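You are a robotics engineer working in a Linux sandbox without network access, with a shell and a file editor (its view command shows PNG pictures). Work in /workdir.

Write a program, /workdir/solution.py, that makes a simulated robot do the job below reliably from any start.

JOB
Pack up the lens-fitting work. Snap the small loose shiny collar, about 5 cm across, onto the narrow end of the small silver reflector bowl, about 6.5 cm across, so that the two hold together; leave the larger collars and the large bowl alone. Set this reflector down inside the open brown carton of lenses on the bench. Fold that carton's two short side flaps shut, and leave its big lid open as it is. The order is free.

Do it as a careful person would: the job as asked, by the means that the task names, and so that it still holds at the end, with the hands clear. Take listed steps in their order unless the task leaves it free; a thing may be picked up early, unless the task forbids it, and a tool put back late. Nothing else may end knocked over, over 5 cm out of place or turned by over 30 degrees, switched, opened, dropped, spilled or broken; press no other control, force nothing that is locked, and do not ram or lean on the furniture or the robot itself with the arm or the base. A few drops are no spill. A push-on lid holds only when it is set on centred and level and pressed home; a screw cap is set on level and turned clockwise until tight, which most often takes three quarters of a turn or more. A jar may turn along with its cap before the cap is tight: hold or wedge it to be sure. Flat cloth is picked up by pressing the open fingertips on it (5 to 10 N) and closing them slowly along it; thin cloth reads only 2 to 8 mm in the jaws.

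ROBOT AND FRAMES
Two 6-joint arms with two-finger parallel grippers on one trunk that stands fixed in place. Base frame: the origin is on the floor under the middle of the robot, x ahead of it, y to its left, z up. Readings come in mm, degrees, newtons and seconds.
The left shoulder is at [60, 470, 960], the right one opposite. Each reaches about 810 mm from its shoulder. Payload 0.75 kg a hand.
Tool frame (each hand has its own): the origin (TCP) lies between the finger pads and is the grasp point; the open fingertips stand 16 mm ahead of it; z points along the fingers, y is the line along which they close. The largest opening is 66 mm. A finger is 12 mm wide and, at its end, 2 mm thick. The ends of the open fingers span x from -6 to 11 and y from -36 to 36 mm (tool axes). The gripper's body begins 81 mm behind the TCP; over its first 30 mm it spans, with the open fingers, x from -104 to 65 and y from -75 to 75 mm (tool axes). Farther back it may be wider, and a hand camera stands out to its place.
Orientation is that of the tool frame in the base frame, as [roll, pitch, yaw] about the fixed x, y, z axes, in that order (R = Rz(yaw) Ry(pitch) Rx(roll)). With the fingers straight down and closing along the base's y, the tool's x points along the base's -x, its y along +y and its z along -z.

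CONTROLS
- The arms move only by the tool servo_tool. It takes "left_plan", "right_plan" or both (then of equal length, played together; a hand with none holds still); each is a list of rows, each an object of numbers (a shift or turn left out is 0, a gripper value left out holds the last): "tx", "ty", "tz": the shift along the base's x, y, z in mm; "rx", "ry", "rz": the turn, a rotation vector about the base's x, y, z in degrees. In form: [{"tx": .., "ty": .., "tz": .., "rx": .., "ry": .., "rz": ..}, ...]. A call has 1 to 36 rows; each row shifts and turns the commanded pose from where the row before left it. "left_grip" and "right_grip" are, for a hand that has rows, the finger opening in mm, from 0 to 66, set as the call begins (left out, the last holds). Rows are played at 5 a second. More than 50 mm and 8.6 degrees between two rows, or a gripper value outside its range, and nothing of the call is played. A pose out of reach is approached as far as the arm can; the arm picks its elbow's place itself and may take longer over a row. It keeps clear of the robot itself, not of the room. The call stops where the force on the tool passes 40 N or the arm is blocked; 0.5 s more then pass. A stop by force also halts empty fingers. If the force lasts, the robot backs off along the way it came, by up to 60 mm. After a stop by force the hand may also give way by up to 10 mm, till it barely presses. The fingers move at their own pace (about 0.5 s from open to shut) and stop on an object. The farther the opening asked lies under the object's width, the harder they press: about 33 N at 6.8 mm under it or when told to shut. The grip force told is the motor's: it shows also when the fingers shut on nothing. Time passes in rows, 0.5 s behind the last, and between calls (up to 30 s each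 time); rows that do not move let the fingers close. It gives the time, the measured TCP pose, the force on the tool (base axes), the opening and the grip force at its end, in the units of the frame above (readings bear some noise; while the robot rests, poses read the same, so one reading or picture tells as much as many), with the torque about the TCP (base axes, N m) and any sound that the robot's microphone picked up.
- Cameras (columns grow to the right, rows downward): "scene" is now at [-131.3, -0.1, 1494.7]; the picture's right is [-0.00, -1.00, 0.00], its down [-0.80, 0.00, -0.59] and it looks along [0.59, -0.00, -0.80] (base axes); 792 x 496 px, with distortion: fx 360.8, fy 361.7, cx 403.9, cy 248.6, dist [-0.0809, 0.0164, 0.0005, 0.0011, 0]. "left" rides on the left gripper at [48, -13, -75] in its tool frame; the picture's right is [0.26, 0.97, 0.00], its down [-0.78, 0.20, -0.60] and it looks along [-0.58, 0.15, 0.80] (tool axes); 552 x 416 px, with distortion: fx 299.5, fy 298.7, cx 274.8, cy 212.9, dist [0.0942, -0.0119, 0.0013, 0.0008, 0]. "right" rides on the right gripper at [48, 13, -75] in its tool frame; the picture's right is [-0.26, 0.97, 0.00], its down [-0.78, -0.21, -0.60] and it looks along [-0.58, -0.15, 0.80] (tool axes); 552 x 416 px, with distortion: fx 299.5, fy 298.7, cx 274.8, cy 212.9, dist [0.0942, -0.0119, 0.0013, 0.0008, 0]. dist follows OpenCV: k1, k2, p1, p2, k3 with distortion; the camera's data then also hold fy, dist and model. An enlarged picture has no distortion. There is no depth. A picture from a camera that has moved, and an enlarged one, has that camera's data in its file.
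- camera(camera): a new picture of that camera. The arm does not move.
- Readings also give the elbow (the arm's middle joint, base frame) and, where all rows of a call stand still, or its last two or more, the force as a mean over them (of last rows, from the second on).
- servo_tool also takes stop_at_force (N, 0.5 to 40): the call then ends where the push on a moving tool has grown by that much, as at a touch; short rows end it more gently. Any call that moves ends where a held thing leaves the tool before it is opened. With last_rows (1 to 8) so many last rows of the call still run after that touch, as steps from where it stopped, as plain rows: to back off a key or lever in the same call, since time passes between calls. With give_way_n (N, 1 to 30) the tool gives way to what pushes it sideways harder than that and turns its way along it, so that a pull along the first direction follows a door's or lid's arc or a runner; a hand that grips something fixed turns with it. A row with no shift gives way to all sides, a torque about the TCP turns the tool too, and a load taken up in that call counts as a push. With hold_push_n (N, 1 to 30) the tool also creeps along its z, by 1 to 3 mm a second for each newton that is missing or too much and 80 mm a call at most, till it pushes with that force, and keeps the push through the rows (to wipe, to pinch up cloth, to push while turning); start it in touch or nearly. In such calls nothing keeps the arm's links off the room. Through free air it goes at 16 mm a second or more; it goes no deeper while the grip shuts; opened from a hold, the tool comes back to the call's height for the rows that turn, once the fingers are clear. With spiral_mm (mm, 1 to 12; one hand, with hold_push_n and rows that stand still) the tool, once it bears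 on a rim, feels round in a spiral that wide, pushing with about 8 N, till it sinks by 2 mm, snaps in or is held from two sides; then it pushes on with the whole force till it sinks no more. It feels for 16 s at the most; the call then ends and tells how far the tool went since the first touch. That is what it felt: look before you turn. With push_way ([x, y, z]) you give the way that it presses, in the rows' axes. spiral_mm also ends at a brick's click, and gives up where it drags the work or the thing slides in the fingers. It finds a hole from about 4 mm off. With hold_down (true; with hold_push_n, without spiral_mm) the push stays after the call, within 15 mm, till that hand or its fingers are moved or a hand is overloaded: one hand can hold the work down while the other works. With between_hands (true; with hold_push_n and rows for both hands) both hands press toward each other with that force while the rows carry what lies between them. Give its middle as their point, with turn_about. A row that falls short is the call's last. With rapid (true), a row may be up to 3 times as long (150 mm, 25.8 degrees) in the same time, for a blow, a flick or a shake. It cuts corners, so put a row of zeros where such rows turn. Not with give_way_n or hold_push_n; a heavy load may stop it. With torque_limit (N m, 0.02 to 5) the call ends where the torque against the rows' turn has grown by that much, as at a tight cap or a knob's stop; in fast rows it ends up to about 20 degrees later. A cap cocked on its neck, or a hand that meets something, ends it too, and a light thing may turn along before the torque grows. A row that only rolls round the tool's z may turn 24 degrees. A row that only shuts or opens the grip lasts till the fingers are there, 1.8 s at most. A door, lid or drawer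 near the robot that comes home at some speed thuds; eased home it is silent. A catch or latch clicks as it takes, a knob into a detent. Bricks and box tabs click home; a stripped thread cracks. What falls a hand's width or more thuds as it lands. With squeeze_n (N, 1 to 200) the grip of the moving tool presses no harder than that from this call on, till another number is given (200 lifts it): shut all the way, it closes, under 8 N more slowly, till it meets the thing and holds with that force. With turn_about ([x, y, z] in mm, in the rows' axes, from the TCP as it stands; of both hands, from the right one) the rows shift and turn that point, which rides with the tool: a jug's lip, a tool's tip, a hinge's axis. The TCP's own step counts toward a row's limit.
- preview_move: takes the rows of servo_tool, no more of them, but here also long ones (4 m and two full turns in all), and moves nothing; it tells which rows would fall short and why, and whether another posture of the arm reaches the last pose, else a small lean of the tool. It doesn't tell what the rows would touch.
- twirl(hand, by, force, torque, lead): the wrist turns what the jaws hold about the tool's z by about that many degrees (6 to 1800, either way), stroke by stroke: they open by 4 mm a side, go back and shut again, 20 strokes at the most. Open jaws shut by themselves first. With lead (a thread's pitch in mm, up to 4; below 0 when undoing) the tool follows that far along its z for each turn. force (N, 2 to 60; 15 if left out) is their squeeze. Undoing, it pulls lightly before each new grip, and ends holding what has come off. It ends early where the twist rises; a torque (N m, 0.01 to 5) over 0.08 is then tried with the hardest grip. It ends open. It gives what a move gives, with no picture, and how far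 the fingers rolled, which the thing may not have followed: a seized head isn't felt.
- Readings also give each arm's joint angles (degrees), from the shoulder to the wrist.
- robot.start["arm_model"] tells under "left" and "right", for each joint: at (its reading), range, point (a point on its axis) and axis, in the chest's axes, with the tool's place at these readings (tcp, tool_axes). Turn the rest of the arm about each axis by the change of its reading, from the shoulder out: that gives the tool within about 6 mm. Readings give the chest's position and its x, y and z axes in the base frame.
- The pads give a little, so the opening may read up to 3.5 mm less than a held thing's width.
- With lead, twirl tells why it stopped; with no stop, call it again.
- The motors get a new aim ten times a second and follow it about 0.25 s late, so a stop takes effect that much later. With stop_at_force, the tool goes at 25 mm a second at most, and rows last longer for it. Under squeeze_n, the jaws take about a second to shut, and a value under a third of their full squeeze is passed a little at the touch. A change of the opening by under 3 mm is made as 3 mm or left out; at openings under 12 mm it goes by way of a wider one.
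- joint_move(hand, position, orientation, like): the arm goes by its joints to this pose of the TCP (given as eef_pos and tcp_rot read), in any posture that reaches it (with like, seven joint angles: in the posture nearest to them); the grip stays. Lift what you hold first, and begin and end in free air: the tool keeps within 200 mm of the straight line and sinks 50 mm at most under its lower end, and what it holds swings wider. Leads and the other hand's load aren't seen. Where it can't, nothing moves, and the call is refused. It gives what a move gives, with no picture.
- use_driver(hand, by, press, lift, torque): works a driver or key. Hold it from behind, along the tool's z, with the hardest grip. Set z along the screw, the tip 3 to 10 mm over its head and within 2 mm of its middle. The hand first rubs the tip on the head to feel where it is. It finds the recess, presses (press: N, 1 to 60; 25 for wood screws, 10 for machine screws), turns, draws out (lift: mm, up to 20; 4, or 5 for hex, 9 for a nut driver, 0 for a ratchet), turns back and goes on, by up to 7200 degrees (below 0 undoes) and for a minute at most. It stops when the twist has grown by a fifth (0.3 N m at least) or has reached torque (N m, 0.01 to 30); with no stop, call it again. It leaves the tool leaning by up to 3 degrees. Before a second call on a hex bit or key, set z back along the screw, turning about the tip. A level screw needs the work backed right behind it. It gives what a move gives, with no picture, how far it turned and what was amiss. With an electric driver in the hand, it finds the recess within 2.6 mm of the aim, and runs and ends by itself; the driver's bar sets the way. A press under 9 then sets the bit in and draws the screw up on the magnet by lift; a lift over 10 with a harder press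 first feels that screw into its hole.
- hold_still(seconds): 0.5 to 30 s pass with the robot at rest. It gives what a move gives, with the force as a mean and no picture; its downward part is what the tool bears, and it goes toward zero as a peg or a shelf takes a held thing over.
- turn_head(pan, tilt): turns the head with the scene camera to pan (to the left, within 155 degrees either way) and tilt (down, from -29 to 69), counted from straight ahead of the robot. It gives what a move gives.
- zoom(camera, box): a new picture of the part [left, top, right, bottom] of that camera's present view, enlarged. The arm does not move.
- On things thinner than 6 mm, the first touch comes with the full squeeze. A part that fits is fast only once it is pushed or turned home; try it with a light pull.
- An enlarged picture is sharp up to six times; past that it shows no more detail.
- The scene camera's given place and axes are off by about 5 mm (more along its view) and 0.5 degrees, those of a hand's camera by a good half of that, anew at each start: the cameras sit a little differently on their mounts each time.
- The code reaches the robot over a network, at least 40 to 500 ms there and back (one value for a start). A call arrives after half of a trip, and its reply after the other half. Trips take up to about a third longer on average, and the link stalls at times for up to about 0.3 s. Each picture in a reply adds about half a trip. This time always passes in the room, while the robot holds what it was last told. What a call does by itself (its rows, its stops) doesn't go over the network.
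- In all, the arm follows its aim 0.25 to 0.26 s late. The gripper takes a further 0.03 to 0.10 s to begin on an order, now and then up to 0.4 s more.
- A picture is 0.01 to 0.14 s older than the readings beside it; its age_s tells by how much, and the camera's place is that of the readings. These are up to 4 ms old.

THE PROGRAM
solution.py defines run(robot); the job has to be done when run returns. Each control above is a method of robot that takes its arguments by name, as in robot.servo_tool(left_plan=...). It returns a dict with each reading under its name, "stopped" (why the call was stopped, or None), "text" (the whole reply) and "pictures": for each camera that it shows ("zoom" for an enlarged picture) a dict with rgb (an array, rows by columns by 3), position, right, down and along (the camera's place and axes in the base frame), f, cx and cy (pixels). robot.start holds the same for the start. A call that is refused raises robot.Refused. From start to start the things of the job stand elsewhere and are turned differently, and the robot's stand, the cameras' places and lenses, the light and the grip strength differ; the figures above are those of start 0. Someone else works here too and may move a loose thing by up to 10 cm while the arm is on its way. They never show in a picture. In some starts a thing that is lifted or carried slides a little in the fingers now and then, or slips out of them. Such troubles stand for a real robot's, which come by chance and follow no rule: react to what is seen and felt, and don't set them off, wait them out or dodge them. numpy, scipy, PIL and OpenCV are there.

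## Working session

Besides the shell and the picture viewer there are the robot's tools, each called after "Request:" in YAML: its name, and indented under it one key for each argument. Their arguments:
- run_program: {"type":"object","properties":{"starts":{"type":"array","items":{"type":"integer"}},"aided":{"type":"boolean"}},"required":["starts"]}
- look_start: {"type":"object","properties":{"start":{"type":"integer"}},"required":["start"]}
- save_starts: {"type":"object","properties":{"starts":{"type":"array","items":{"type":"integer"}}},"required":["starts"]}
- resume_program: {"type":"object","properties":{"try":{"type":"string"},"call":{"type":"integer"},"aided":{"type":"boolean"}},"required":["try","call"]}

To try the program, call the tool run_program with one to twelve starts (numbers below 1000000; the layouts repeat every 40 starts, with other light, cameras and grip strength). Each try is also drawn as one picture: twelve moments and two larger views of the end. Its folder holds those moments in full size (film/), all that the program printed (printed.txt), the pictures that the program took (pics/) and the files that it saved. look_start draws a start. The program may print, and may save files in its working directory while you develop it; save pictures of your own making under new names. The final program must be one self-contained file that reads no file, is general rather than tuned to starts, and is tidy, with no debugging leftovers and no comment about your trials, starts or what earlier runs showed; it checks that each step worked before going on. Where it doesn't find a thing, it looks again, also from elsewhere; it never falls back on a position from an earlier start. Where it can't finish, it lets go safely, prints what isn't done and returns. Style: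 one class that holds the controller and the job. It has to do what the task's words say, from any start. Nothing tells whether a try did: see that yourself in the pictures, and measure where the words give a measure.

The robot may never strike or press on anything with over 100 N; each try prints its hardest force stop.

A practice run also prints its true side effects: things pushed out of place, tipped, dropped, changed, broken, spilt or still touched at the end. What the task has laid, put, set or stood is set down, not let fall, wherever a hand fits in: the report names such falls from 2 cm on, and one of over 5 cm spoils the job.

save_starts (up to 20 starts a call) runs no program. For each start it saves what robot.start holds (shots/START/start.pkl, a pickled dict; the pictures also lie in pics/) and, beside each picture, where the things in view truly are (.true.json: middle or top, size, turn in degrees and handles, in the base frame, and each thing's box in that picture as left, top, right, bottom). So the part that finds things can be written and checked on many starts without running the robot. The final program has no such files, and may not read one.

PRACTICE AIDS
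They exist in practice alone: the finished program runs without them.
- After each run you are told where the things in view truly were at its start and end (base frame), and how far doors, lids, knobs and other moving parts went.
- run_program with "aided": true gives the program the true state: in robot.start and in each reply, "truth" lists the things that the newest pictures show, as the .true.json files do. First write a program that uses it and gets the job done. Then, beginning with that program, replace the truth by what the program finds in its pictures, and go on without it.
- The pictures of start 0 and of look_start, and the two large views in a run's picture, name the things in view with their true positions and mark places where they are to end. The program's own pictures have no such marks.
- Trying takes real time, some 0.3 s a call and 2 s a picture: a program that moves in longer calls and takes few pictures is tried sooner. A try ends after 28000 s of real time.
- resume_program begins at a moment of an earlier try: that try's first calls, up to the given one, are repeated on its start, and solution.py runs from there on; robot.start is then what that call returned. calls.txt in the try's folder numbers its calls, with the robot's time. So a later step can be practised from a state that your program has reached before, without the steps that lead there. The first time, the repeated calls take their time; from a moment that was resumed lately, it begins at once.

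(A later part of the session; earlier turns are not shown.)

View /workdir/v/pm.png

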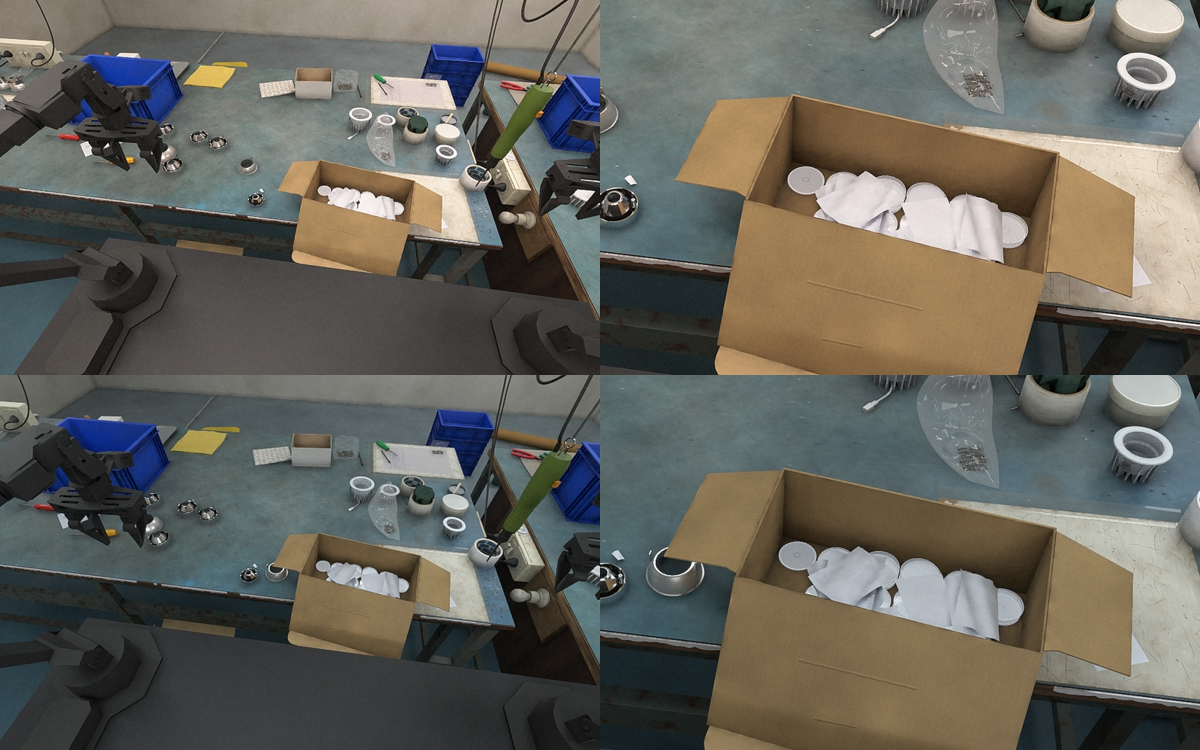

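```bash
cd /workdir && ls && wc -l vis.py job.py dev.py && cat vis.py
```

```text
__pycache__
armfit.py
base.py
big.py
build.py
camerr.py
contents.py
core.py
cow.py
dev.py
e1.py
e2.py
e3.py
ed.py
endpics.py
exp1.py
exp10.py
exp11.py
exp12.py
exp13.py
exp14.py
exp2.py
exp3.py
exp4.py
exp5.py
exp6.py
exp7.py
exp8.py
exp9.py
feas.py
feas2.py
final1.py
final2.py
foldz.py
geo.py
geo2.py
good1.py
good2.py
good3.py
good4.py
job.py
job_v1.py
job_v2.py
lag.py
lag2.py
lag3.py
mont.py
pics
pl.py
pm.py
rel.py
runs
shots
show.py
sing.py
slid.py
slips.py
sm.py
solution.py
start0
t1.py
t2.py
t3.py
t4.py
t5.py
t6.py
t7.py
t8.py
t9.py
tab.py
td.py
tips.py
tips2.py
tr.py
tv.py
v
vis.py
vis_old.py
vis_v1.py
vis_v2.py
  333 vis.py
  707 job.py
   62 dev.py
 1102 total
"""Snap the small collar onto the small reflector bowl, set it in the lens carton and fold the carton's side flaps.

Things are found by fitting edge models of them to enlarged, undistorted pictures. Lengths are in mm and angles in
degrees. A part's foot is the middle of its underside; a side is +1 for the left and -1 for the right.
"""
import numpy as np
from scipy.ndimage import gaussian_filter, map_coordinates, maximum_filter
from scipy.spatial.transform import Rotation as Rot

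UP = np.array([0.0, 0.0, 1.0])
LEVEL = Rot.identity()

# Round parts, measured from their foot. The fingers take them at the height of the pad, with the squeeze in N.
# A ring is (radius, height, offset of a rolled edge's outline, sign): the sign is +1 where it gets brighter outward,
# -1 where darker and 0 where that depends on what it mirrors. The body's discs (radius, height) hide what is behind.
BOWL = dict(name='bowl', pad=16.0, squeeze=7,
            rings=[(23.1, 24.1, -1.55, 1), (23.1, 24.1, 1.3, 0), (34.8, 1.7, 0, -1), (32.7, 2.0, 0, 1)],
            body=[(32, 6), (30.5, 12), (28, 18), (25.5, 24)])
BOWL_BY_CLIPS = dict(BOWL, pad=27.0, squeeze=15)
COLLAR = dict(name='collar', pad=10.0, squeeze=35,
              rings=[(25.85, 13.2, -0.72, 1), (25.85, 13.2, 0.68, 0), (7.8, 27.5, 0, 1), (9.0, 27.5, 0, 0),
                     (26.7, 0, 0, 0)],
              body=[(26.7, 0), (26.7, 6), (26.7, 13), (16.5, 17), (14, 22), (11.5, 27)])
SEAT = 25.5  # of the collar's foot on the bowl
REFLECTOR = dict(name='reflector', pad=SEAT + 8, squeeze=25,
                 rings=[(r, z + SEAT, *rest) for r, z, *rest in COLLAR['rings']] + BOWL['rings'][2:],
                 body=BOWL['body'] + [(r, z + SEAT) for r, z in COLLAR['body']])
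PACKED = dict(REFLECTOR, rings=REFLECTOR['rings'][:1] + [(*ring[:3], 0) for ring in REFLECTOR['rings'][1:]])
CLIP_RADIUS, CLIP_WIDTH, CLIP_TOP = 28.3, 6.0, 32.5

BENCH, RIM = 760.0, 881.5                    # heights of the bench's top and of the carton's rim
HALF_DEPTH, HINGE, FLAP = 83.0, 150.0, 88.0  # carton: from its middle to the long walls and to a flap; a flap's length
FLAP_OPEN, FLAP_SHUT = 195.0, 8.0

SIDE = {'left': 1, 'right': -1}
SHOULDER = {hand: np.array([60.0, 470.0 * side, 960.0]) for hand, side in SIDE.items()}
UPPER_ARM, FOREARM, WRIST_TO_TCP = 306.0, 300.0, 200.0
JOINT_PLAY = np.radians([2.2, 0.8])  # what friction swallows when shoulder or elbow reverse
OPEN = 66.0
LEANS = range(0, 46, 5)
MOST_STEPS, MOST_SETBACKS = 40, 10

# The gripper, in its tool frame.
FINGERTIP, PAD = np.array([3.0, 0.0, 16.0]), np.array([3.0, 0.0, 9.0])
FINGER_OUTLINE = np.array([(10.4, 37.6, 6), (8.5, 33, 16), (-1.6, 33, 16), (-5.6, 34, 6)])
HAND_SHAPE = np.array(
    [(x * half, y * (OPEN / 2 + thick), z)
     for z, half, thick in np.linspace((16, 7, 3), (-44, 27, 27), 7) for x in (-1, 0, 1) for y in (-1, 1)]
    + [(x, y, z) for x in (-34, 0, 34) for y in (-75, -50, 0, 50, 75) for z in (-81, -111)]
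    + [(x, y, z) for x, z in ((54, -62), (65, -73), (-92, -97), (-104, -125)) for y in (-23, 23)])


# ---- geometry

def unit(vectors):
    return vectors / np.linalg.norm(vectors, axis=-1, keepdims=True)


def yawed(degrees):
    return Rot.from_euler('z', degrees, degrees=True)


def grid(*axes):
    return np.stack(np.meshgrid(*axes, indexing='ij'), -1)


def tool(heading, lean=0.0):
    """Fingers down, leaning toward the heading, with the hand's camera on the underside."""
    return Rot.from_euler('ZY', [heading, 180 - lean], degrees=True)


def heading_of(rot):
    across = rot.apply([0, 1, 0])
    return np.degrees(np.arctan2(-across[0], across[1]))


def bearing(hand, point):
    """The heading from a hand's shoulder to a point."""
    return np.degrees(np.arctan2(*(point - SHOULDER[hand])[1::-1]))


def off_line(heading, line):
    """The angle between a heading and a line that runs both ways."""
    return (heading - line + 90) % 180 - 90


def posture(hand, pos, rot):
    """The upper arm's lift and the elbow's bend, the elbow's place and the wrist's, for a pose of the tool."""
    wrist = pos - rot.apply([0, 0, WRIST_TO_TCP])
    reach = wrist - SHOULDER[hand]
    span = min(np.linalg.norm(reach), UPPER_ARM + FOREARM - 1)
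    lift = (np.arctan2(reach[2], np.hypot(*reach[:2]))
            + np.arccos((UPPER_ARM ** 2 + span ** 2 - FOREARM ** 2) / (2 * UPPER_ARM * span)))
    bend = -np.arccos((span ** 2 - UPPER_ARM ** 2 - FOREARM ** 2) / (2 * UPPER_ARM * FOREARM))
    elbow = SHOULDER[hand] + UPPER_ARM * (unit(reach * [1, 1, 0]) * np.cos(lift) + UP * np.sin(lift))
    return np.array([lift, bend]), elbow, wrist


def comfort(hand, pos, rot):
    """Positive where the arm is neither stretched nor cramped and its wrist is well bent."""
    _, elbow, wrist = posture(hand, pos, rot)
    span = np.linalg.norm(wrist - SHOULDER[hand])
    wrist_bend = np.degrees(np.arccos(unit(wrist - elbow) @ rot.apply(UP)))
    twist = abs((heading_of(rot) - bearing(hand, wrist) + 180) % 360 - 180)
    return min(575 - span, span - 240, 2 * (wrist_bend - 22), 2 * (135 - twist))


def within_reach(hand, pos, rot):
    """The position, drawn in toward the shoulder where the arm would have to stretch for it."""
    reach = pos - rot.apply([0, 0, WRIST_TO_TCP]) - SHOULDER[hand]
    return pos - unit(reach * [1, 1, 0]) * max(np.hypot(*reach[:2]) - np.sqrt(580 ** 2 - reach[2] ** 2), 0)


# ---- pictures

def project(pic, points):
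    rays = points - pic['position']
    depth = rays @ pic['along']
    return pic['cx'] + pic['f'] * (rays @ pic['right']) / depth, pic['cy'] + pic['f'] * (rays @ pic['down']) / depth


def sample(pic, image, points):
    col, row = project(pic, points)
    return map_coordinates(image, [row, col], order=1, cval=np.nan)


def grey(pic):
    return pic['rgb'].mean(2)


def brownness(pic):
    rgb = pic['rgb'] + 6.0
    return 200 * np.clip((rgb[..., 0] - rgb[..., 2]) / (rgb[..., 0] + rgb[..., 2]), 0.05, 0.3)


def blurred(pic, image, point, mm):
    return gaussian_filter(image, max(0.6, mm * pic['f'] / np.linalg.norm(point - pic['position'])))


def discs(shape, foot, rot):
    return [(foot + rot.apply([0, 0, z]), r) for r, z in shape['body']]


def in_sight(points, eye, cover):
    """Which points none of the level discs (centre, radius) of the cover hides from the eye."""
    clear = np.ones(len(points), bool)
    for centre, radius in cover:
        share = (centre[2] - points[:, 2]) / (eye[2] - points[:, 2])
        clear &= (share < 0) | (np.linalg.norm(points + share[:, None] * (eye - points) - centre, axis=1) > radius)
    return clear


def ring_edges(shape, foot, rot, eye, cover=(), spacing=2.5):
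    """Visible edge points of a round part, their outward normals, and each one's sign and ring number."""
    local_eye = rot.inv().apply(eye - foot)
    edges = []
    for number, (radius, height, offset, sign) in enumerate(shape['rings']):
        angle = np.linspace(0, 2 * np.pi, int(2 * np.pi * max(radius, 15) / spacing), endpoint=False)
        radial = np.c_[np.cos(angle), np.sin(angle), 0 * angle]
        points = radius * radial + height * UP
        normals = unit(np.cross(np.cross(UP, radial), local_eye - points))
        points += offset * normals
        seen = in_sight(points, local_eye, [(z * UP, r) for r, z in shape['body'] if z > height + 2])
        points = foot + rot.apply(points)
        seen &= in_sight(points, eye, cover)
        edges.append((points[seen], rot.apply(normals)[seen], np.full(seen.sum(), sign), np.full(seen.sum(), number)))
    return [np.concatenate(part) for part in zip(*edges)]


def line_edges(lines, foot, rot, eye, spacing):
    """Edge points along straight lines that have the brighter side on their left, as the eye sees them."""
    edges = []
    for number, (start, end) in enumerate(lines):
        start, end = foot + rot.apply(start), foot + rot.apply(end)
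        points = np.linspace(start, end, int(np.linalg.norm(end - start) / spacing) + 4)[1:-1]
        normals = unit(np.cross(eye - points, end - start))
        edges.append((points, normals, np.ones(len(points)), np.full(len(points), number)))
    return [np.concatenate(part) for part in zip(*edges)]


def flap_lines(side, angle):
    """The three free edges of a side flap, anticlockwise round it as seen from above."""
    reach = FLAP * np.array([0, -side * np.cos(np.radians(angle)), np.sin(np.radians(angle))])
    corners = np.array([(78, side * HINGE, 0), (66, side * HINGE, 0) + reach,
                        (-66, side * HINGE, 0) + reach, (-74, side * HINGE, 0)])
    corners = corners if reach[1] > 0 else corners[::-1]
    return list(zip(corners, corners[1:]))


def carton_lines(flaps):
    """Where the carton's brown ends, about the middle of its rim, with the brown on each line's left."""
    lid = np.array([-55, 0, -71])
    far_right, far_left, near_left, near_right = (
        np.array([u * HALF_DEPTH, v * (HINGE + 1), 0]) for u, v in ((1, -1), (1, 1), (-1, 1), (-1, -1)))
    lines = [(far_right, far_left), (near_left, near_left + lid), (near_right + lid, near_right),
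             (near_right * [1, 0.4, 1], near_left * [1, 0.4, 1])]
    for side, rim in ((1, (far_left, near_left)), (-1, (near_right, far_right))):
        lines += flap_lines(side, flaps[side]) if flaps[side] > 90 else [rim]
    return lines


def contrast(pic, image, edges, shifts, width, limit):
    """How well the edges that have a sign match the picture when moved by each of the shifts."""
    points, normals, signs, numbers = edges
    scores = []
    for number in np.unique(numbers[signs != 0]):
        own = numbers == number
        at, step = points[own] + shifts[:, None], width * signs[own, None] * normals[own]
        rise = sample(pic, image, at + step) - sample(pic, image, at - step)
        scores.append(np.nan_to_num(np.clip(rise / limit, -1, 1)).mean(1))
    return np.mean(scores, 0) + np.min(scores, 0) if scores else np.zeros(len(shifts))


def refine(pic, image, edges_at, foot, rot, freedom, windows, clear):
    """Fit a pose to the picture's edges, and tell the share of the model's edges that are there.

    freedom is the doubt in x, y, z (mm) and about them (degrees); a step of clear in the image is a full edge.
    Mirroring parts show many false edges, so many poses at once settle on their nearest ones and the best wins."""
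    weight = 1 / np.r_[freedom[:3], np.radians(freedom[3:])] ** 2
    moved, match = np.zeros(6), 0.0
    for window in windows:
        points, normals, signs, _ = edges_at(foot, rot)
        offsets, index = np.linspace(-window, window, 61), np.arange(len(points))
        probes = points[:, None] + offsets[:, None] * normals[:, None]
        profile = np.stack([sample(pic, blurred(pic, layer, foot, window / 20), probes)
                            for layer in np.moveaxis(np.atleast_3d(image), 2, 0)])
        shown = np.isfinite(profile[0]).all(1).sum()
        if shown < 15:
            return foot, rot, 0.0
        rise = np.nan_to_num(np.roll(profile, -2, 2) - np.roll(profile, 2, 2))
        rise = np.where(signs[:, None] == 0, np.sqrt((rise ** 2).mean(0)), signs[:, None] * rise.mean(0))
        peaks = np.where(rise == maximum_filter(rise, (1, 5)), np.clip(rise / clear, 0, 1), 0)
        peaks[:, [0, 1, 2, -3, -2, -1]] = 0
        rows = np.c_[normals, np.cross(points - foot, normals)]
        scatter = np.linalg.inv(rows.T @ rows / len(rows) / (window / 5) ** 2 + np.diag(weight))
        changes = np.random.default_rng(0).multivariate_normal(np.zeros(6), scatter, 150)
        for spread in window / np.array([6, 10, 14]):
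            pull = peaks[:, None] * np.exp(-((offsets[:, None] - offsets) / spread) ** 2 / 2)
            target, fit = offsets[pull.argmax(2)], pull.max(2)
            for _ in range(3):
                slot = np.clip(np.rint((changes @ rows.T / window + 1) * 30), 0, 60).astype(int)
                trust = fit[index, slot] / spread ** 2 / 5
                changes = np.linalg.solve((rows.T * trust[:, None]) @ rows + np.diag(weight),
                                          ((trust * target[index, slot]) @ rows - weight * moved)[..., None])[..., 0]
        matches = fit[index, slot].sum(1) / max(shown, 0.6 * len(points))
        best = np.argmax(matches - 0.01 * (moved + changes) ** 2 @ weight)
        moved, match = moved + changes[best], matches[best]
        foot, rot = foot + changes[best, :3], Rot.from_rotvec(changes[best, 3:]) * rot
    return foot, rot, match


def candidates(pic, shape, centre, span, heights=(0,), rot=LEVEL, cover=(), count=3):
    """The likeliest places of a round part within the span (x, y) of the centre."""
    shifts = grid(np.arange(-span[0], span[0] + 1, 1.5), np.arange(-span[1], span[1] + 1, 1.5), heights)
    edges = ring_edges(shape, centre, rot, pic['position'], cover, 6)
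    image = np.log(blurred(pic, grey(pic), centre, 0.8) + 10)
    score = contrast(pic, image, edges, shifts.reshape(-1, 3), 1.4, 0.3).reshape(shifts.shape[:3])
    peaks = score == maximum_filter(score, (15, 15, 9))
    return centre + shifts[peaks][np.argsort(-score[peaks])[:count]]


def fit_part(pic, shape, foot, rot, freedom, cover=()):
    """The foot and the turn of a round part near the given ones, and how well it matches."""
    return refine(pic, np.log(pic['rgb'] + 20.0), lambda f, r: ring_edges(shape, f, r, pic['position'], cover),
                  foot, rot, freedom, (5, 4, 3), 0.08)


def fit_loose(pic, shape, foot, rot, span, cover=()):
    """Fit a part that may have tipped, or slid by up to the span, from the given pose."""
    freedom, middle = (3, 3, 3, 5, 5, 0.01), rot.apply([0, 0, shape['body'][-1][1] / 2])
    fits = [fit_part(pic, shape, foot, rot, freedom, cover)]
    for tip, headings in ((0, 1), (12, 6), (24, 12)):
        if max(fit[2] for fit in fits) > 0.5:
            break
        for heading in np.linspace(0, 360, headings, endpoint=False):
            turn = Rot.from_rotvec(yawed(heading).apply([tip, 0, 0]), degrees=True)
            tipped = foot + middle - turn.apply(middle)
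            guess = candidates(pic, shape, tipped, (span, span), (-8, 0), turn * rot, cover, 1)[0]
            fits.append(fit_part(pic, shape, guess, turn * rot, (6, 6, 8, 6, 6, 0.01), cover))
    return max(fits, key=lambda fit: fit[2])


def clip_evidence(pic, foot, rot):
    """For each heading from 0 to 179 degrees, how well the upright edges of the bowl's two clips fit it."""
    angle = np.radians(np.arange(360))
    heights = np.linspace(CLIP_TOP - 9, CLIP_TOP - 0.5, 14)
    wall = np.c_[CLIP_RADIUS * np.cos(angle), CLIP_RADIUS * np.sin(angle), 0 * angle] + heights[:, None, None] * UP
    wall = foot + rot.apply(wall.reshape(-1, 3)).reshape(wall.shape)
    across = unit(np.cross(pic['position'] - wall, rot.apply(UP)))
    image = np.log(blurred(pic, grey(pic), foot, 0.2) + 15)
    strips = np.array([sample(pic, image, wall + offset * across) for offset in np.linspace(-1, 1, 7)])
    rise = np.nan_to_num(strips[2:] - strips[:-2])
    side = np.abs(np.clip(rise, -0.1, 0.1).mean(1)).max(0)
    half = round(np.degrees(CLIP_WIDTH / 2 / CLIP_RADIUS))
    score = gaussian_filter(np.sqrt(np.roll(side, half) * np.roll(side, -half)), 2, mode='wrap')
    return score[:180] + score[180:]


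def fit_carton(pic, flaps, guess=None):
    """The middle of the carton's rim, its turn, and how well it matches."""
    image, lines, eye = brownness(pic), carton_lines(flaps), pic['position']
    if guess is None:
        centre = eye + pic['along'] * (RIM - eye[2]) / pic['along'][2]
        shifts = grid(np.arange(-300, 301, 10), np.arange(-400, 401, 10), [0]).reshape(-1, 3)
        soft, best = blurred(pic, image, centre, 5), -np.inf
        for yaw in range(-40, 41, 4):
            score = contrast(pic, soft, line_edges(lines, centre, yawed(yaw), eye, 30), shifts, 10, 25)
            if score.max() > best:
                best, guess = score.max(), (centre + shifts[score.argmax()], yawed(yaw))
    return refine(pic, image, lambda f, r: line_edges(lines, f, r, eye, 6), *guess,
                  (50, 50, 0.01, 0.01, 0.01, 20), (40, 25), 8)


def flap_angle(pic, carton, side):
    """How far a side flap stands open."""
    angles = np.r_[0:20:2, 20:205:5]
    image = np.log(blurred(pic, grey(pic), carton[0], 1.0) + 10)
    scores = []
    for angle in angles:
        points, normals = line_edges(flap_lines(side, angle), *carton, pic['position'], 4)[:2]
        strips = np.array([sample(pic, image, points + offset * normals) for offset in (-4, -2, 0, 2, 4)])
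        rise = np.abs(strips[2:] - strips[:-2]).max(0)
        scores.append(np.nan_to_num(np.minimum(rise, 0.15)).mean())
    return float(angles[np.argmax(scores)])


def mount_error(pic, pos, rot):
    """How far the open fingertips seem to lie from their place, in the picture of their hand's camera."""
    outlines = (FINGER_OUTLINE[::-1], FINGER_OUTLINE * [1, -1, 1])
    lines = [line for outline in outlines for line in zip(outline, outline[1:])]
    seen, _, match = refine(pic, np.minimum(grey(pic), 90), lambda f, r: line_edges(lines, f, r, pic['position'], 1),
                            pos, rot, (4, 4, 4, 0.01, 0.01, 0.01), (12, 7, 4), 6)
    return seen - pos, match
```

```bash
cd /workdir && ls runs/037_start209 runs/037_start209/pics && cat runs/037_start209/printed.txt | head -60; cat dev.py; cat build.py
```

```text
runs/037_start209:
calls.txt
film
film.png
h008_r190.pkl
h012_r190.pkl
h016_r190.pkl
h020_r190.pkl
h024_r190.pkl
h028_r190.pkl
h032_r190.pkl
h036_r190.pkl
h040_r190.pkl
h044_r190.pkl
h048_r190.pkl
h052_r190.pkl
h056_r190.pkl
h060_r190.pkl
h064_r190.pkl
h068_r190.pkl
h072_r190.pkl
h076_r190.pkl
h080_r190.pkl
h084_r190.pkl
log.txt
pics
printed.txt
solution.py
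trace.pkl

runs/037_start209/pics:
000_left.json
000_left.png
000_right.json
000_right.png
000_scene.json
000_scene.png
008_scene.json
008_scene.png
009_zoom.json
009_zoom.png
010_zoom.json
010_zoom.png
012_scene.json
012_scene.png
013_zoom.json
013_zoom.png
014_zoom.json
014_zoom.png
016_scene.json
016_scene.png
017_zoom.json
017_zoom.png
018_zoom.json
018_zoom.png
020_scene.json
020_scene.png
021_zoom.json
021_zoom.png
022_zoom.json
022_zoom.png
024_scene.json
024_scene.png
025_zoom.json
025_zoom.png
026_zoom.json
026_zoom.png
028_scene.json
028_scene.png
029_zoom.json
029_zoom.png
030_zoom.json
030_zoom.png
032_scene.json
032_scene.png
033_zoom.json
033_zoom.png
034_zoom.json
034_zoom.png
036_scene.json
036_scene.png
037_zoom.json
037_zoom.png
038_zoom.json
038_zoom.png
040_scene.json
040_scene.png
041_zoom.json
041_zoom.png
042_zoom.json
042_zoom.png
044_scene.json
044_scene.png
045_zoom.json
045_zoom.png
046_zoom.json
046_zoom.png
048_scene.json
048_scene.png
049_zoom.json
049_zoom.png
050_zoom.json
050_zoom.png
052_scene.json
052_scene.png
053_zoom.json
053_zoom.png
054_zoom.json
054_zoom.png
056_scene.json
056_scene.png
057_zoom.json
057_zoom.png
058_zoom.json
058_zoom.png
060_scene.json
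060_scene.png
061_zoom.json
061_zoom.png
062_zoom.json
062_zoom.png
064_scene.json
064_scene.png
065_zoom.json
065_zoom.png
066_zoom.json
066_zoom.png
068_scene.json
068_scene.png
069_zoom.json
069_zoom.png
070_zoom.json
070_zoom.png
072_scene.json
072_scene.png
073_zoom.json
073_zoom.png
074_zoom.json
074_zoom.png
076_scene.json
076_scene.png
077_zoom.json
077_zoom.png
078_zoom.json
078_zoom.png
080_scene.json
080_scene.png
081_zoom.json
081_zoom.png
082_zoom.json
082_zoom.png
084_scene.json
084_scene.png
085_zoom.json
085_zoom.png
086_zoom.json
086_zoom.png
Setback: the carton was not found
Setback: the carton was not found
Setback: the carton was not found
Setback: the carton was not found
Setback: the carton was not found
Not done: snap the collar onto the bowl; set the reflector in the carton; shut the left flap; shut the right flap
head [0. 0. 0.] flaps {1: 195.0, -1: 195.0} skew [array([0., 0., 0.]), array([0., 0., 0.])] {'left': array([0., 0., 0.]), 'right': array([0., 0., 0.])}

import pickle, builtins
LOG = open('log.txt', 'w', buffering=1) if __name__ != 'solution' else None
def print(*a, **k):
    builtins.print(*a, **k, file=LOG)
    if str(a[0]).startswith(('Setback', 'head', 'Not')) or 'STOP' in str(a[0]): builtins.print(*a, **k)
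class Spy:
    """dev only: remembers truth, saves pictures"""
    def __init__(s, robot):
        s._r = robot; s.start = robot.start; s.Refused = robot.Refused; s.truth = {}; s.n = 0; s.last = {}; s.note(robot.start); s.trace = [(0, {}, s.last, '', None)]; s.goal = None
    def note(s, r):
        for t in r.get('truth', []):
            if 'top' in t or t['name'] in ('lens', 'tissue paper'): continue
            s.truth[t['name']] = t
        if 'left_eef_pos' in r: s.last = {k: v for k, v in r.items() if k not in ('pictures', 'text', 'truth')}
    def __getattr__(s, name):
        def call(**kw):
            r = getattr(s._r, name)(**kw); s.note(r); s.n += 1
            if name == 'servo_tool': s.trace.append((s.n, kw, s.last, r['text'] if r.get('stopped') else '', s.goal)); s.goal = None
            if r.get('stopped'): print('  #%d STOP' % s.n, r['stopped'][:90])
            if r.get('heard'): print('  #%d heard' % s.n, r['heard'])
            return r
        return call
    def save(s, p, name):
        p = dict(p); p['read'] = s.last; p['truth'] = dict(s.truth); pickle.dump(p, open(name + '.pkl', 'wb'))
    def tr(s, *names):
        return ' '.join('%s %s' % (n.split()[-1] if 'flap' not in n else n[0], [s.truth.get(n, {}).get(k) for k in (('now',) if 'flap' in n else ('centre', 'yaw', 'tilt'))]) for n in names)
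def proj(p, X):
    d = np.array(X, float) - p['position']; z = d @ p['along']
    return np.stack([p['cx'] + p['f'] * (d @ p['right']) / z, p['cy'] + p['f'] * (d @ p['down']) / z], -1)
def zoom_at(robot, c, p, X, rad, name):
    u, v = proj(p, X); H, W = p['rgb'].shape[:2]
    h = min(rad * p['f'] / ((np.array(X) - p['position']) @ p['along']), H / 2); w = h * W / H
    u = np.clip(u, w, W - w); v = np.clip(v, h, H - h)
    robot.save(robot.zoom(camera=c, box=[int(t) for t in (max(u - w, 0), max(v - h, 0), min(u + w, W), min(v + h, H))])['pictures']['zoom'], name)
np.set_printoptions(precision=1, suppress=True, linewidth=160)
MOST_SETBACKS = 5
class Traced(Packer):
    k = 0
    def note(s, tag, *a):
        if tag in ('look', 'held', 'steer', 'spot'):
            hand, shape, pic, foot, lie, match = a
            if tag != 'steer': s.k += 1
            ex = {} if hand == 'scene' else dict(pose=(s.pose(hand)[0], s.pose(hand)[1].as_rotvec()), opening=s.state[hand + '_opening'], cover=s.cover(hand), held=s.held.get(hand) and (s.held[hand][1], s.held[hand][2].as_rotvec()))
            if tag != 'spot' or match > .3:
                s.robot.save(dict(pic, fit=(foot, lie.as_rotvec(), match), shape=shape['name'], **ex), '%02d_%s_%s' % (s.k, tag, shape['name']))
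                print('#%d' % s.robot.n, s.k, tag, shape['name'], foot, lie.as_rotvec(degrees=True)[:2], '%.2f' % match, '|', s.robot.tr('reflector ' + ('collar' if shape is COLLAR else 'bowl')))
        elif tag == 'td': print('%.1f' % a[0], end=' ')
        elif tag == 'carton': print('#%d' % s.robot.n, 'carton', a[0], a[1].as_rotvec(degrees=True)[2].round(1), a[2], '%.2f' % a[3], '|', s.robot.tr('left dust flap', 'right dust flap'))
        else: print('#%d' % s.robot.n, tag, *[round(float(x), 2) if isinstance(x, float) else np.array(x) if isinstance(x, tuple) else x for x in a])
    def step(s, hand, pos, rot, pace=30.0):
        s.robot.goal = (pos - s.shift[hand], (s.skew[hand].inv() * rot).as_rotvec())
        return super().step(hand, pos, rot, pace)
    def picture(s, name, centre, radius):
        pic = super().picture(name, centre, radius)
        if name == 'scene' and 60 < radius < 1000: s.robot.save(pic, 'h%03d_r%d' % (s.robot.n, radius))
        return pic
def run(robot):
    robot = Spy(robot); P = Traced(robot)
    try: P.run()
    finally: pickle.dump(robot.trace, open('trace.pkl', 'wb'))
    print('head', P.head_shift, 'flaps', P.flaps, 'skew', [P.skew[h].as_rotvec(degrees=True) for h in SIDE], P.shift)
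# builds the final solution.py from vis.py + job.py (no dev hooks)
import re,ast,sys
t=open('vis.py').read()+open('job.py').read()
t=t.replace('''    def note(self, *args):
        pass

''','')
t=''.join(l for l in t.splitlines(True) if not re.match(r'\s*self\.note\(',l))
t+='''

def run(robot):
    Packer(robot).run()
'''
assert 'note' not in t
tree=ast.parse(t)
for f in ast.walk(tree):
    if isinstance(f,ast.FunctionDef):
        st={n.id for n in ast.walk(f) if isinstance(n,ast.Name) and isinstance(n.ctx,ast.Store)}|{a.arg for a in f.args.args}
        ld={n.id for n in ast.walk(f) if isinstance(n,ast.Name) and isinstance(n.ctx,ast.Load)}
        un=st-ld-{'_','self'}
        if un: print('unused in',f.name,un)
names=[n.name for n in ast.walk(tree) if isinstance(n,ast.FunctionDef)]+[x.id for n in tree.body if isinstance(n,ast.Assign) for x in ast.walk(n) if isinstance(x,ast.Name) and x.id.isupper()]
for n in set(names):
    if len(re.findall(r'\b'+n+r'\b',t))<2 and n!='__init__': print('unused name',n)
for i,l in enumerate(t.split('\n')):
    if len(l)>120: print('long',i+1)
open(sys.argv[1] if len(sys.argv)>1 else 'solution.py','w').write(t)
print(len(t.split('\n')),'lines')
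```

```bash
cd /workdir && sed -n 1,330p job.py
```

```text
class Packer:
    """Fits the collar to the bowl with the left hand. The carton's opening is beyond that hand's reach,
    so it stands the reflector on the shut left flap, and the right hand takes it from there.
    A step that does not work out raises RuntimeError; the job then goes on from a fresh look at the bench."""

    def __init__(self, robot):
        self.robot = robot
        self.state = robot.start
        self.slack = {hand: np.zeros(2) for hand in SIDE}
        self.skew = {hand: LEVEL for hand in SIDE}         # true orientation = skew * reading
        self.shift = {hand: np.zeros(3) for hand in SIDE}  # true position = reading + shift
        self.lens = {hand: self.mounted(hand, robot.start['pictures'][hand]) for hand in SIDE}
        self.calibrated = set()
        self.head, self.head_shift = robot.start['pictures']['scene'], np.zeros(3)
        self.carton = None                                 # the middle of its rim, and its turn
        self.flaps = {1: FLAP_OPEN, -1: FLAP_OPEN}
        self.places = {}                                   # the feet of the parts that stand free
        self.held = {}                                     # a part's shape, foot and turn in the tool's frame
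        self.width, self.origin = 0.0, None                # of the held part: the grip, and where it was taken
        self.clips, self.clip_votes = 0.0, np.zeros(180)   # the heading of the line through the bowl's clips
        self.bench_view = None
        self.registered = self.snapped = self.over_carton = self.stowed = False

    # ---- moving

    def reading(self, hand):
        return (np.array(self.state[hand + '_eef_pos'], float),
                Rot.from_euler('xyz', self.state[hand + '_tcp_rot'], degrees=True))

    def pose(self, hand):
        pos, rot = self.reading(hand)
        return pos + self.shift[hand], self.skew[hand] * rot

    def play(self, hand, shift, turn=(0, 0, 0), pace=30.0, rest=1, **options):
        """Shift and turn a hand at a pace in mm a row, rest for some rows, and check that it still has its load."""
        count = min(int(max(np.linalg.norm(shift) / pace, np.linalg.norm(turn) / 7)) + 1, 36 - rest)
        row = dict(zip(('tx', 'ty', 'tz', 'rx', 'ry', 'rz'), (np.r_[shift, turn] / count).tolist()))
        self.state = self.robot.servo_tool(**{hand + '_plan': [row] * count + [{'tx': 0.0}] * rest}, **options)
        lost = 'left the tool' in str(self.state['stopped']) or self.state[hand + '_opening'] < self.width - 10
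        if hand in self.held and lost:
            raise RuntimeError('the %s slipped out of the %s hand' % (self.held.pop(hand)[0]['name'], hand))

    def step(self, hand, pos, rot, pace=30.0):
        """One straight move, with the play of the joints that have to reverse added to it."""
        pos, rot = pos - self.shift[hand], self.skew[hand].inv() * rot
        here, now = self.reading(hand)
        goal, elbow, wrist = posture(hand, pos, rot)
        need = goal - posture(hand, here, now)[0]
        extra = (np.sign(need) * JOINT_PLAY / 2 - self.slack[hand]) * np.minimum(np.abs(need) / np.radians(0.15), 1)
        axis = unit(np.cross(wrist - SHOULDER[hand], UP))
        shift = pos - here + np.cross(axis, extra[0] * (pos - SHOULDER[hand]) + extra[1] * (pos - elbow))
        self.play(hand, shift, (Rot.from_rotvec(axis * extra.sum()) * rot * now.inv()).as_rotvec(degrees=True), pace)
        missed = goal - posture(hand, *self.reading(hand))[0]
        self.slack[hand] = np.clip(self.slack[hand] + extra + missed, -JOINT_PLAY / 2, JOINT_PLAY / 2)
        if self.state['stopped']:
            self.slack[hand][:] = 0

    def move(self, hand, pos, rot, within=2.5, pace=30.0):
        """Step toward a pose till the soft arm is there."""
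        stops = 0
        for _ in range(5):
            self.step(hand, pos, rot, pace)
            stops += bool(self.state['stopped'])
            if stops == 2:
                raise RuntimeError('something is in the way of the %s hand' % hand)
            here, now = self.pose(hand)
            miss = max(np.linalg.norm(here - pos), 2 * np.degrees((now * rot.inv()).magnitude()))
            if miss < within:
                return
        if miss > within + 12:
            raise RuntimeError('the %s hand could not get to where it was sent' % hand)

    def rise(self, hand, height, pace=15.0):
        here, now = self.pose(hand)
        if here[2] < height - 5:
            self.move(hand, within_reach(hand, np.r_[here[:2], height], now), now, 10, pace)

    def travel(self, hand, pos, rot, height, within=2.5):
        """Go to a pose. Unless it is close by, go up first: to the height, or higher if the carton is in the way."""
        here, now = self.pose(hand)
        if np.linalg.norm((pos - here)[:2]) > 15 or (rot * now.inv()).magnitude() > np.radians(15):
            spin = heading_of(rot) - heading_of(now)
            middle = yawed(180 * (abs(spin) > 180)) * Rot.from_rotvec((rot * now.inv()).as_rotvec() / 2) * now
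            legs = list(zip(np.linspace(here, pos, 5)[1:-1] * [1, 1, 0], (now, middle, rot)))
            height = max(height, pos[2])
            while self.carton and height < 980 and any(
                    self.clearance(at + height * UP, turn, hand) < 25 for at, turn in legs):
                height += 20
            self.rise(hand, height)
            if abs(spin) > 120:
                self.step(hand, legs[1][0] + max(height, self.pose(hand)[0][2]) * UP, middle)
            if height > pos[2] + 8:
                self.move(hand, within_reach(hand, np.r_[pos[:2], height], rot), rot, 8)
        self.move(hand, pos, rot, within, 20)

    def sink(self, hand, start):
        """Send the hand 3 mm lower, along the vertical through the start; gives the part that it did not follow."""
        before = self.pose(hand)[0]
        shift = np.r_[0.6 * (start - before)[:2], -3]
        self.play(hand, shift, pace=1.6, rest=0)
        return before + shift - self.pose(hand)[0]

    def ease_off(self, hand, lag):
        """Take back as much of the lag as presses the hand down, without lifting it."""
        low = self.pose(hand)[0][2]
        for _ in range(int(-lag[2] / 4)):
            if self.state[hand + '_contact_force'][2] < 4 or self.pose(hand)[0][2] > low + 1.5:
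                break
            self.play(hand, 4 * lag / lag[2], pace=2.5, rest=0)
            self.note('td', self.pose(hand)[0][2] - low)

    def touch_down(self, hand, depth):
        """Lower the hand till it meets a force and no longer follows; the joints' friction can fake either alone."""
        start, lags = self.pose(hand)[0], []
        while (start - self.pose(hand)[0])[2] < depth:
            lags.append(self.sink(hand, start))
            self.note('td', 3 + lags[-1][2])
            if self.state['stopped']:
                return True
            if np.sum(lags[-4:], 0)[2] < -9 and self.state[hand + '_contact_force'][2] > 10:
                self.ease_off(hand, np.sum(lags, 0))
                return True
        return False

    def fingers(self, hand, opening, squeeze=200):
        """Set the fingers; gives the opening that they came to."""
        self.play(hand, np.zeros(3), rest=6, squeeze_n=squeeze, **{hand + '_grip': float(opening)})
        return self.state[hand + '_opening']

    def is_open(self, hand):
        return self.state[hand + '_opening'] > OPEN - 1.5 and self.state[hand + '_finger_force'] < 3

    def release(self, hand):
        """Open the fingers. The gripper leaves out a change of under 3 mm, so a wide grip is squeezed narrower."""
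        for squeeze in (20, 200, 200, 200):
            self.fingers(hand, OPEN)
            if self.is_open(hand):
                self.held.pop(hand, None)
                return
            self.note('stuck', self.state[hand + '_opening'])
            self.fingers(hand, 0, squeeze)
        raise RuntimeError('the %s hand does not open' % hand)

    def park(self, hand):
        """Draw a hand back out of the head's view; by the joints, if its wrist is straight or has tipped over."""
        place, (twist, bend) = np.array([240, 420.0 * SIDE[hand], 1080]), self.state[hand + '_joint angles'][4:6]
        if bend < 15 or abs(twist) > 160:
            self.rise(hand, 1050, 25)
            self.state = self.robot.joint_move(hand=hand, position=place.tolist(), orientation=[180, 0, 180],
                                               like=[0, 0, 0, 85, 0, 95, 0])
        elif np.linalg.norm(self.pose(hand)[0] - place) > 50:
            self.rise(hand, 980, 25)
            self.travel(hand, place, tool(0), 0, 25)

    def at(self, u, v, z):
        """A point given along the carton's depth and length."""
        return self.carton[0] * [1, 1, 0] + self.carton[1].apply([u, v, z])

    def clearance(self, pos, rot, hand=None):
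        """The least distance of the hand, and of what it holds, from the carton."""
        points = HAND_SHAPE
        if hand in self.held:
            _, foot, lie = self.held[hand]
            points = np.vstack([points, foot + lie.apply(grid([-25, 25], [-25, 25], [0]).reshape(-1, 3))])
        u, v, z = self.carton[1].inv().apply(pos + rot.apply(points) - self.carton[0]).T
        inside = np.min([HALF_DEPTH - 2 - np.abs(u), HINGE - FLAP - v, HINGE - 2 + v], 0)
        outside = np.max([u - HALF_DEPTH, -u - HALF_DEPTH + 0.8 * np.minimum(z, 0), np.abs(v) - HINGE], 0)
        aside = np.maximum(inside, outside)
        return np.where(aside > 0, np.hypot(aside, np.maximum(z, 0)), z).min()

    def plan_grip(self, hand, shape, foot, leans=LEANS, line=None, spread=90, stretch=0):
        """The best heading and lean for the hand at a part, within the spread of a line; None if none will do."""
        best, choice = -np.inf, None
        others = [place for name, place in self.places.items() if name != shape['name']]
        for lean in leans:
            for heading in bearing(hand, foot) + np.arange(-120, 121, 4):
                rot = tool(heading, lean)
                pos = self.grip_point(shape, foot, rot)
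                off = 0 if line is None else abs(off_line(heading, line))
                low = pos + rot.apply(HAND_SHAPE)
                low = low[low[:, 2] < BENCH + 45]
                poses = (pos, self.hover_point(shape, foot, rot, 45))
                room = min([min(self.clearance(at, rot) - 15, comfort(hand, at, rot) + stretch) for at in poses]
                           + [np.linalg.norm((low - place)[:, :2], axis=1).min(initial=200) - 40 for place in others])
                score = min(room, 15) - lean - 0.2 * off - 0.05 * abs(heading - bearing(hand, foot))
                if room > 0 and off <= spread and score > best:
                    best, choice = score, (heading, lean)
        return choice

    @staticmethod
    def grip_point(shape, foot, rot):
        return foot + shape['pad'] * UP - rot.apply(PAD)

    def hover_point(self, shape, foot, rot, back):
        return self.grip_point(shape, foot, rot) - rot.apply([0, 0, back])

    # ---- seeing

    def mounted(self, hand, pic):
        """A hand camera's data in its tool's frame."""
        pos, rot = self.reading(hand)
        axes = {key: rot.inv().apply(pic[key]) for key in ('right', 'down', 'along')}
        return dict(pic, position=rot.inv().apply(pic['position'] - pos), **axes)

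    def camera(self, name):
        """A camera's data, corrected by all that has been learnt about its place."""
        if name == 'scene':
            return dict(self.head, position=self.head['position'] + self.head_shift)
        lens, (pos, rot) = self.lens[name], self.pose(name)
        axes = {key: rot.apply(lens[key]) for key in ('right', 'down', 'along')}
        return dict(lens, position=pos + rot.apply(lens['position']), **axes)

    def picture(self, name, centre, radius):
        """An undistorted picture of what lies within the radius of a point."""
        camera = self.camera(name)
        size = np.array(camera['rgb'].shape[1::-1])
        depth = abs((centre - camera['position']) @ camera['along'])
        half = size * np.clip(radius * camera['f'] / depth / size[1], 0.04, 0.5)
        middle = np.clip(project(camera, centre), half, size - half)
        box = [int(edge) for edge in (*(middle - half), *(middle + half))]
        zoom = self.robot.zoom(camera=name, box=box)['pictures']['zoom']
        return dict(camera, **{key: zoom[key] for key in ('rgb', 'f', 'cx', 'cy')})

    def turn_head(self, pan, tilt):
        self.state = self.robot.turn_head(pan=pan, tilt=tilt)
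        self.head = self.robot.camera(camera='scene')['pictures']['scene']

    def find_carton(self):
        """Locate the carton and read its flaps, with both hands parked."""
        for aim in (None, (8, 50), (-15, 45), (30, 45), (8, 35)):
            if aim is not None:
                self.turn_head(*aim)
                whole = self.picture('scene', self.head['position'] + self.head['along'], np.inf)
                rough = fit_carton(whole, self.flaps)[:2]
            elif self.carton is not None:
                rough = self.carton
            else:
                continue
            pic = self.picture('scene', rough[0] - 20 * UP, 190)
            rough = fit_carton(pic, self.flaps, rough)[:2]
            flaps = {side: flap_angle(pic, rough, side) for side in (1, -1)}
            middle, rot, match = fit_carton(pic, flaps, rough)
            self.note('carton', middle, rot, flaps, match)
            if match > 0.6:
                self.carton, self.flaps = (middle, rot), flaps
                return
        raise RuntimeError('the carton was not found')

    def spot(self, camera, shape, centre, span, tilt=0.01):
        """Where a camera sees a standing part within the span (x, y) of the centre, or None."""
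        freedom = (15, 15, 15, tilt, tilt, 0.01)
        pic = self.picture(camera, centre, max(span) + 30)
        rough = [fit_part(pic, shape, foot, LEVEL, freedom) for foot in candidates(pic, shape, centre, span, count=5)]
        for foot, _, match in sorted(rough, key=lambda fit: -fit[2])[:2]:
            close = self.picture(camera, foot + 15 * UP, 50)
            foot, lie, match = fit_part(close, shape, foot, LEVEL, freedom)
            self.note('spot', camera, shape, close, foot, lie, match)
            if match > 0.45:
                if shape is BOWL:
                    self.clip_votes[:] = 0
                    self.see_clips(close, foot, lie)
                ray = foot - close['position']
                self.places[shape['name']] = foot + ray * (centre[2] - foot[2]) / ray[2]
                return foot
        return None

    def see_clips(self, pic, foot, lie):
        """Add a picture's evidence on the heading of the bowl's clips."""
        self.clip_votes += clip_evidence(pic, foot, lie)
        self.clips = float(np.argmax(self.clip_votes))
        self.note('clips', self.clips)

    def survey(self, shape):
        """Find a part on the bench: with the head, and failing that with the left hand's camera."""
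        self.bench_view = self.picture('scene', self.at(60, 380, BENCH), 220)
        for u, v in ((60, 360), (200, 100), (60, 640)):
            if self.spot('scene', shape, self.at(u, v, BENCH), (220, 220)) is not None:
                return True
        for u, v in ((130, 250), (0, 280), (130, 450)):
            middle = self.at(u, v, BENCH)
            rot = tool(bearing('left', middle), 25)
            self.travel('left', middle - rot.apply([-60, 0, 200]), rot, 0, 20)
            if self.spot('left', shape, middle, (120, 120), 4) is not None:
                return True
        return False

    def calibrate(self, hand):
        """Correct the place of a hand's camera by its view of the open fingertips."""
        if hand not in self.calibrated and self.is_open(hand):
            pos, rot = self.pose(hand)
            error, match = mount_error(self.picture(hand, pos + rot.apply(FINGERTIP), 40), pos, rot)
            self.note('mount', rot.inv().apply(error), match)
            if match > 0.75:
                self.lens[hand]['position'] = self.lens[hand]['position'] - rot.inv().apply(error)
                self.calibrated.add(hand)

    def cover(self, hand):
        """Discs that hide the view of a hand's camera: its fingers and what they hold."""
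        pos, rot = self.pose(hand)
        half = self.state[hand + '_opening'] / 2
        cover = [(pos + rot.apply([2, side * (half + radius / 2), z]), radius)
                 for side in (1, -1) for z, radius in ((14, 6), (7, 8), (0, 10), (-10, 14), (-20, 17))]
        if hand in self.held:
            cover += [(centre, radius + 1.5) for centre, radius in discs(self.held[hand][0], *self.load(hand))]
        return cover

    def look(self, hand, shape, foot):
        """Locate a standing part with a hand's camera. As the part's height is known and it stands level,
        this also tells how the hand truly lies."""
        self.calibrate(hand)
        pic, cover = self.picture(hand, foot + 15 * UP, 58), self.cover(hand)
        guesses = candidates(pic, shape, foot, (27, 27), (-10, 0, 10), cover=cover)
        fits = [fit_part(pic, shape, guess, LEVEL, (10, 10, 15, 5, 5, 0.01), cover) for guess in guesses]
        seen, lie, match = max(fits, key=lambda fit: fit[2])
        self.note('look', hand, shape, pic, seen, lie, match)
        if match < 0.4:
            raise RuntimeError('the %s is not where it was seen' % shape['name'])
        if shape['name'] == 'bowl':
            self.see_clips(pic, seen, lie)
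        pos = self.pose(hand)[0]
        seen = pos + lie.inv().apply(seen - pos)
        self.skew[hand] = lie.inv() * self.skew[hand]
        self.shift[hand] = self.shift[hand] + (foot[2] - seen[2]) * UP
        self.places[shape['name']] = np.r_[seen[:2], foot[2]]
        return self.places[shape['name']]

    def load(self, hand):
        """The foot and the turn of the part that a hand holds."""
```

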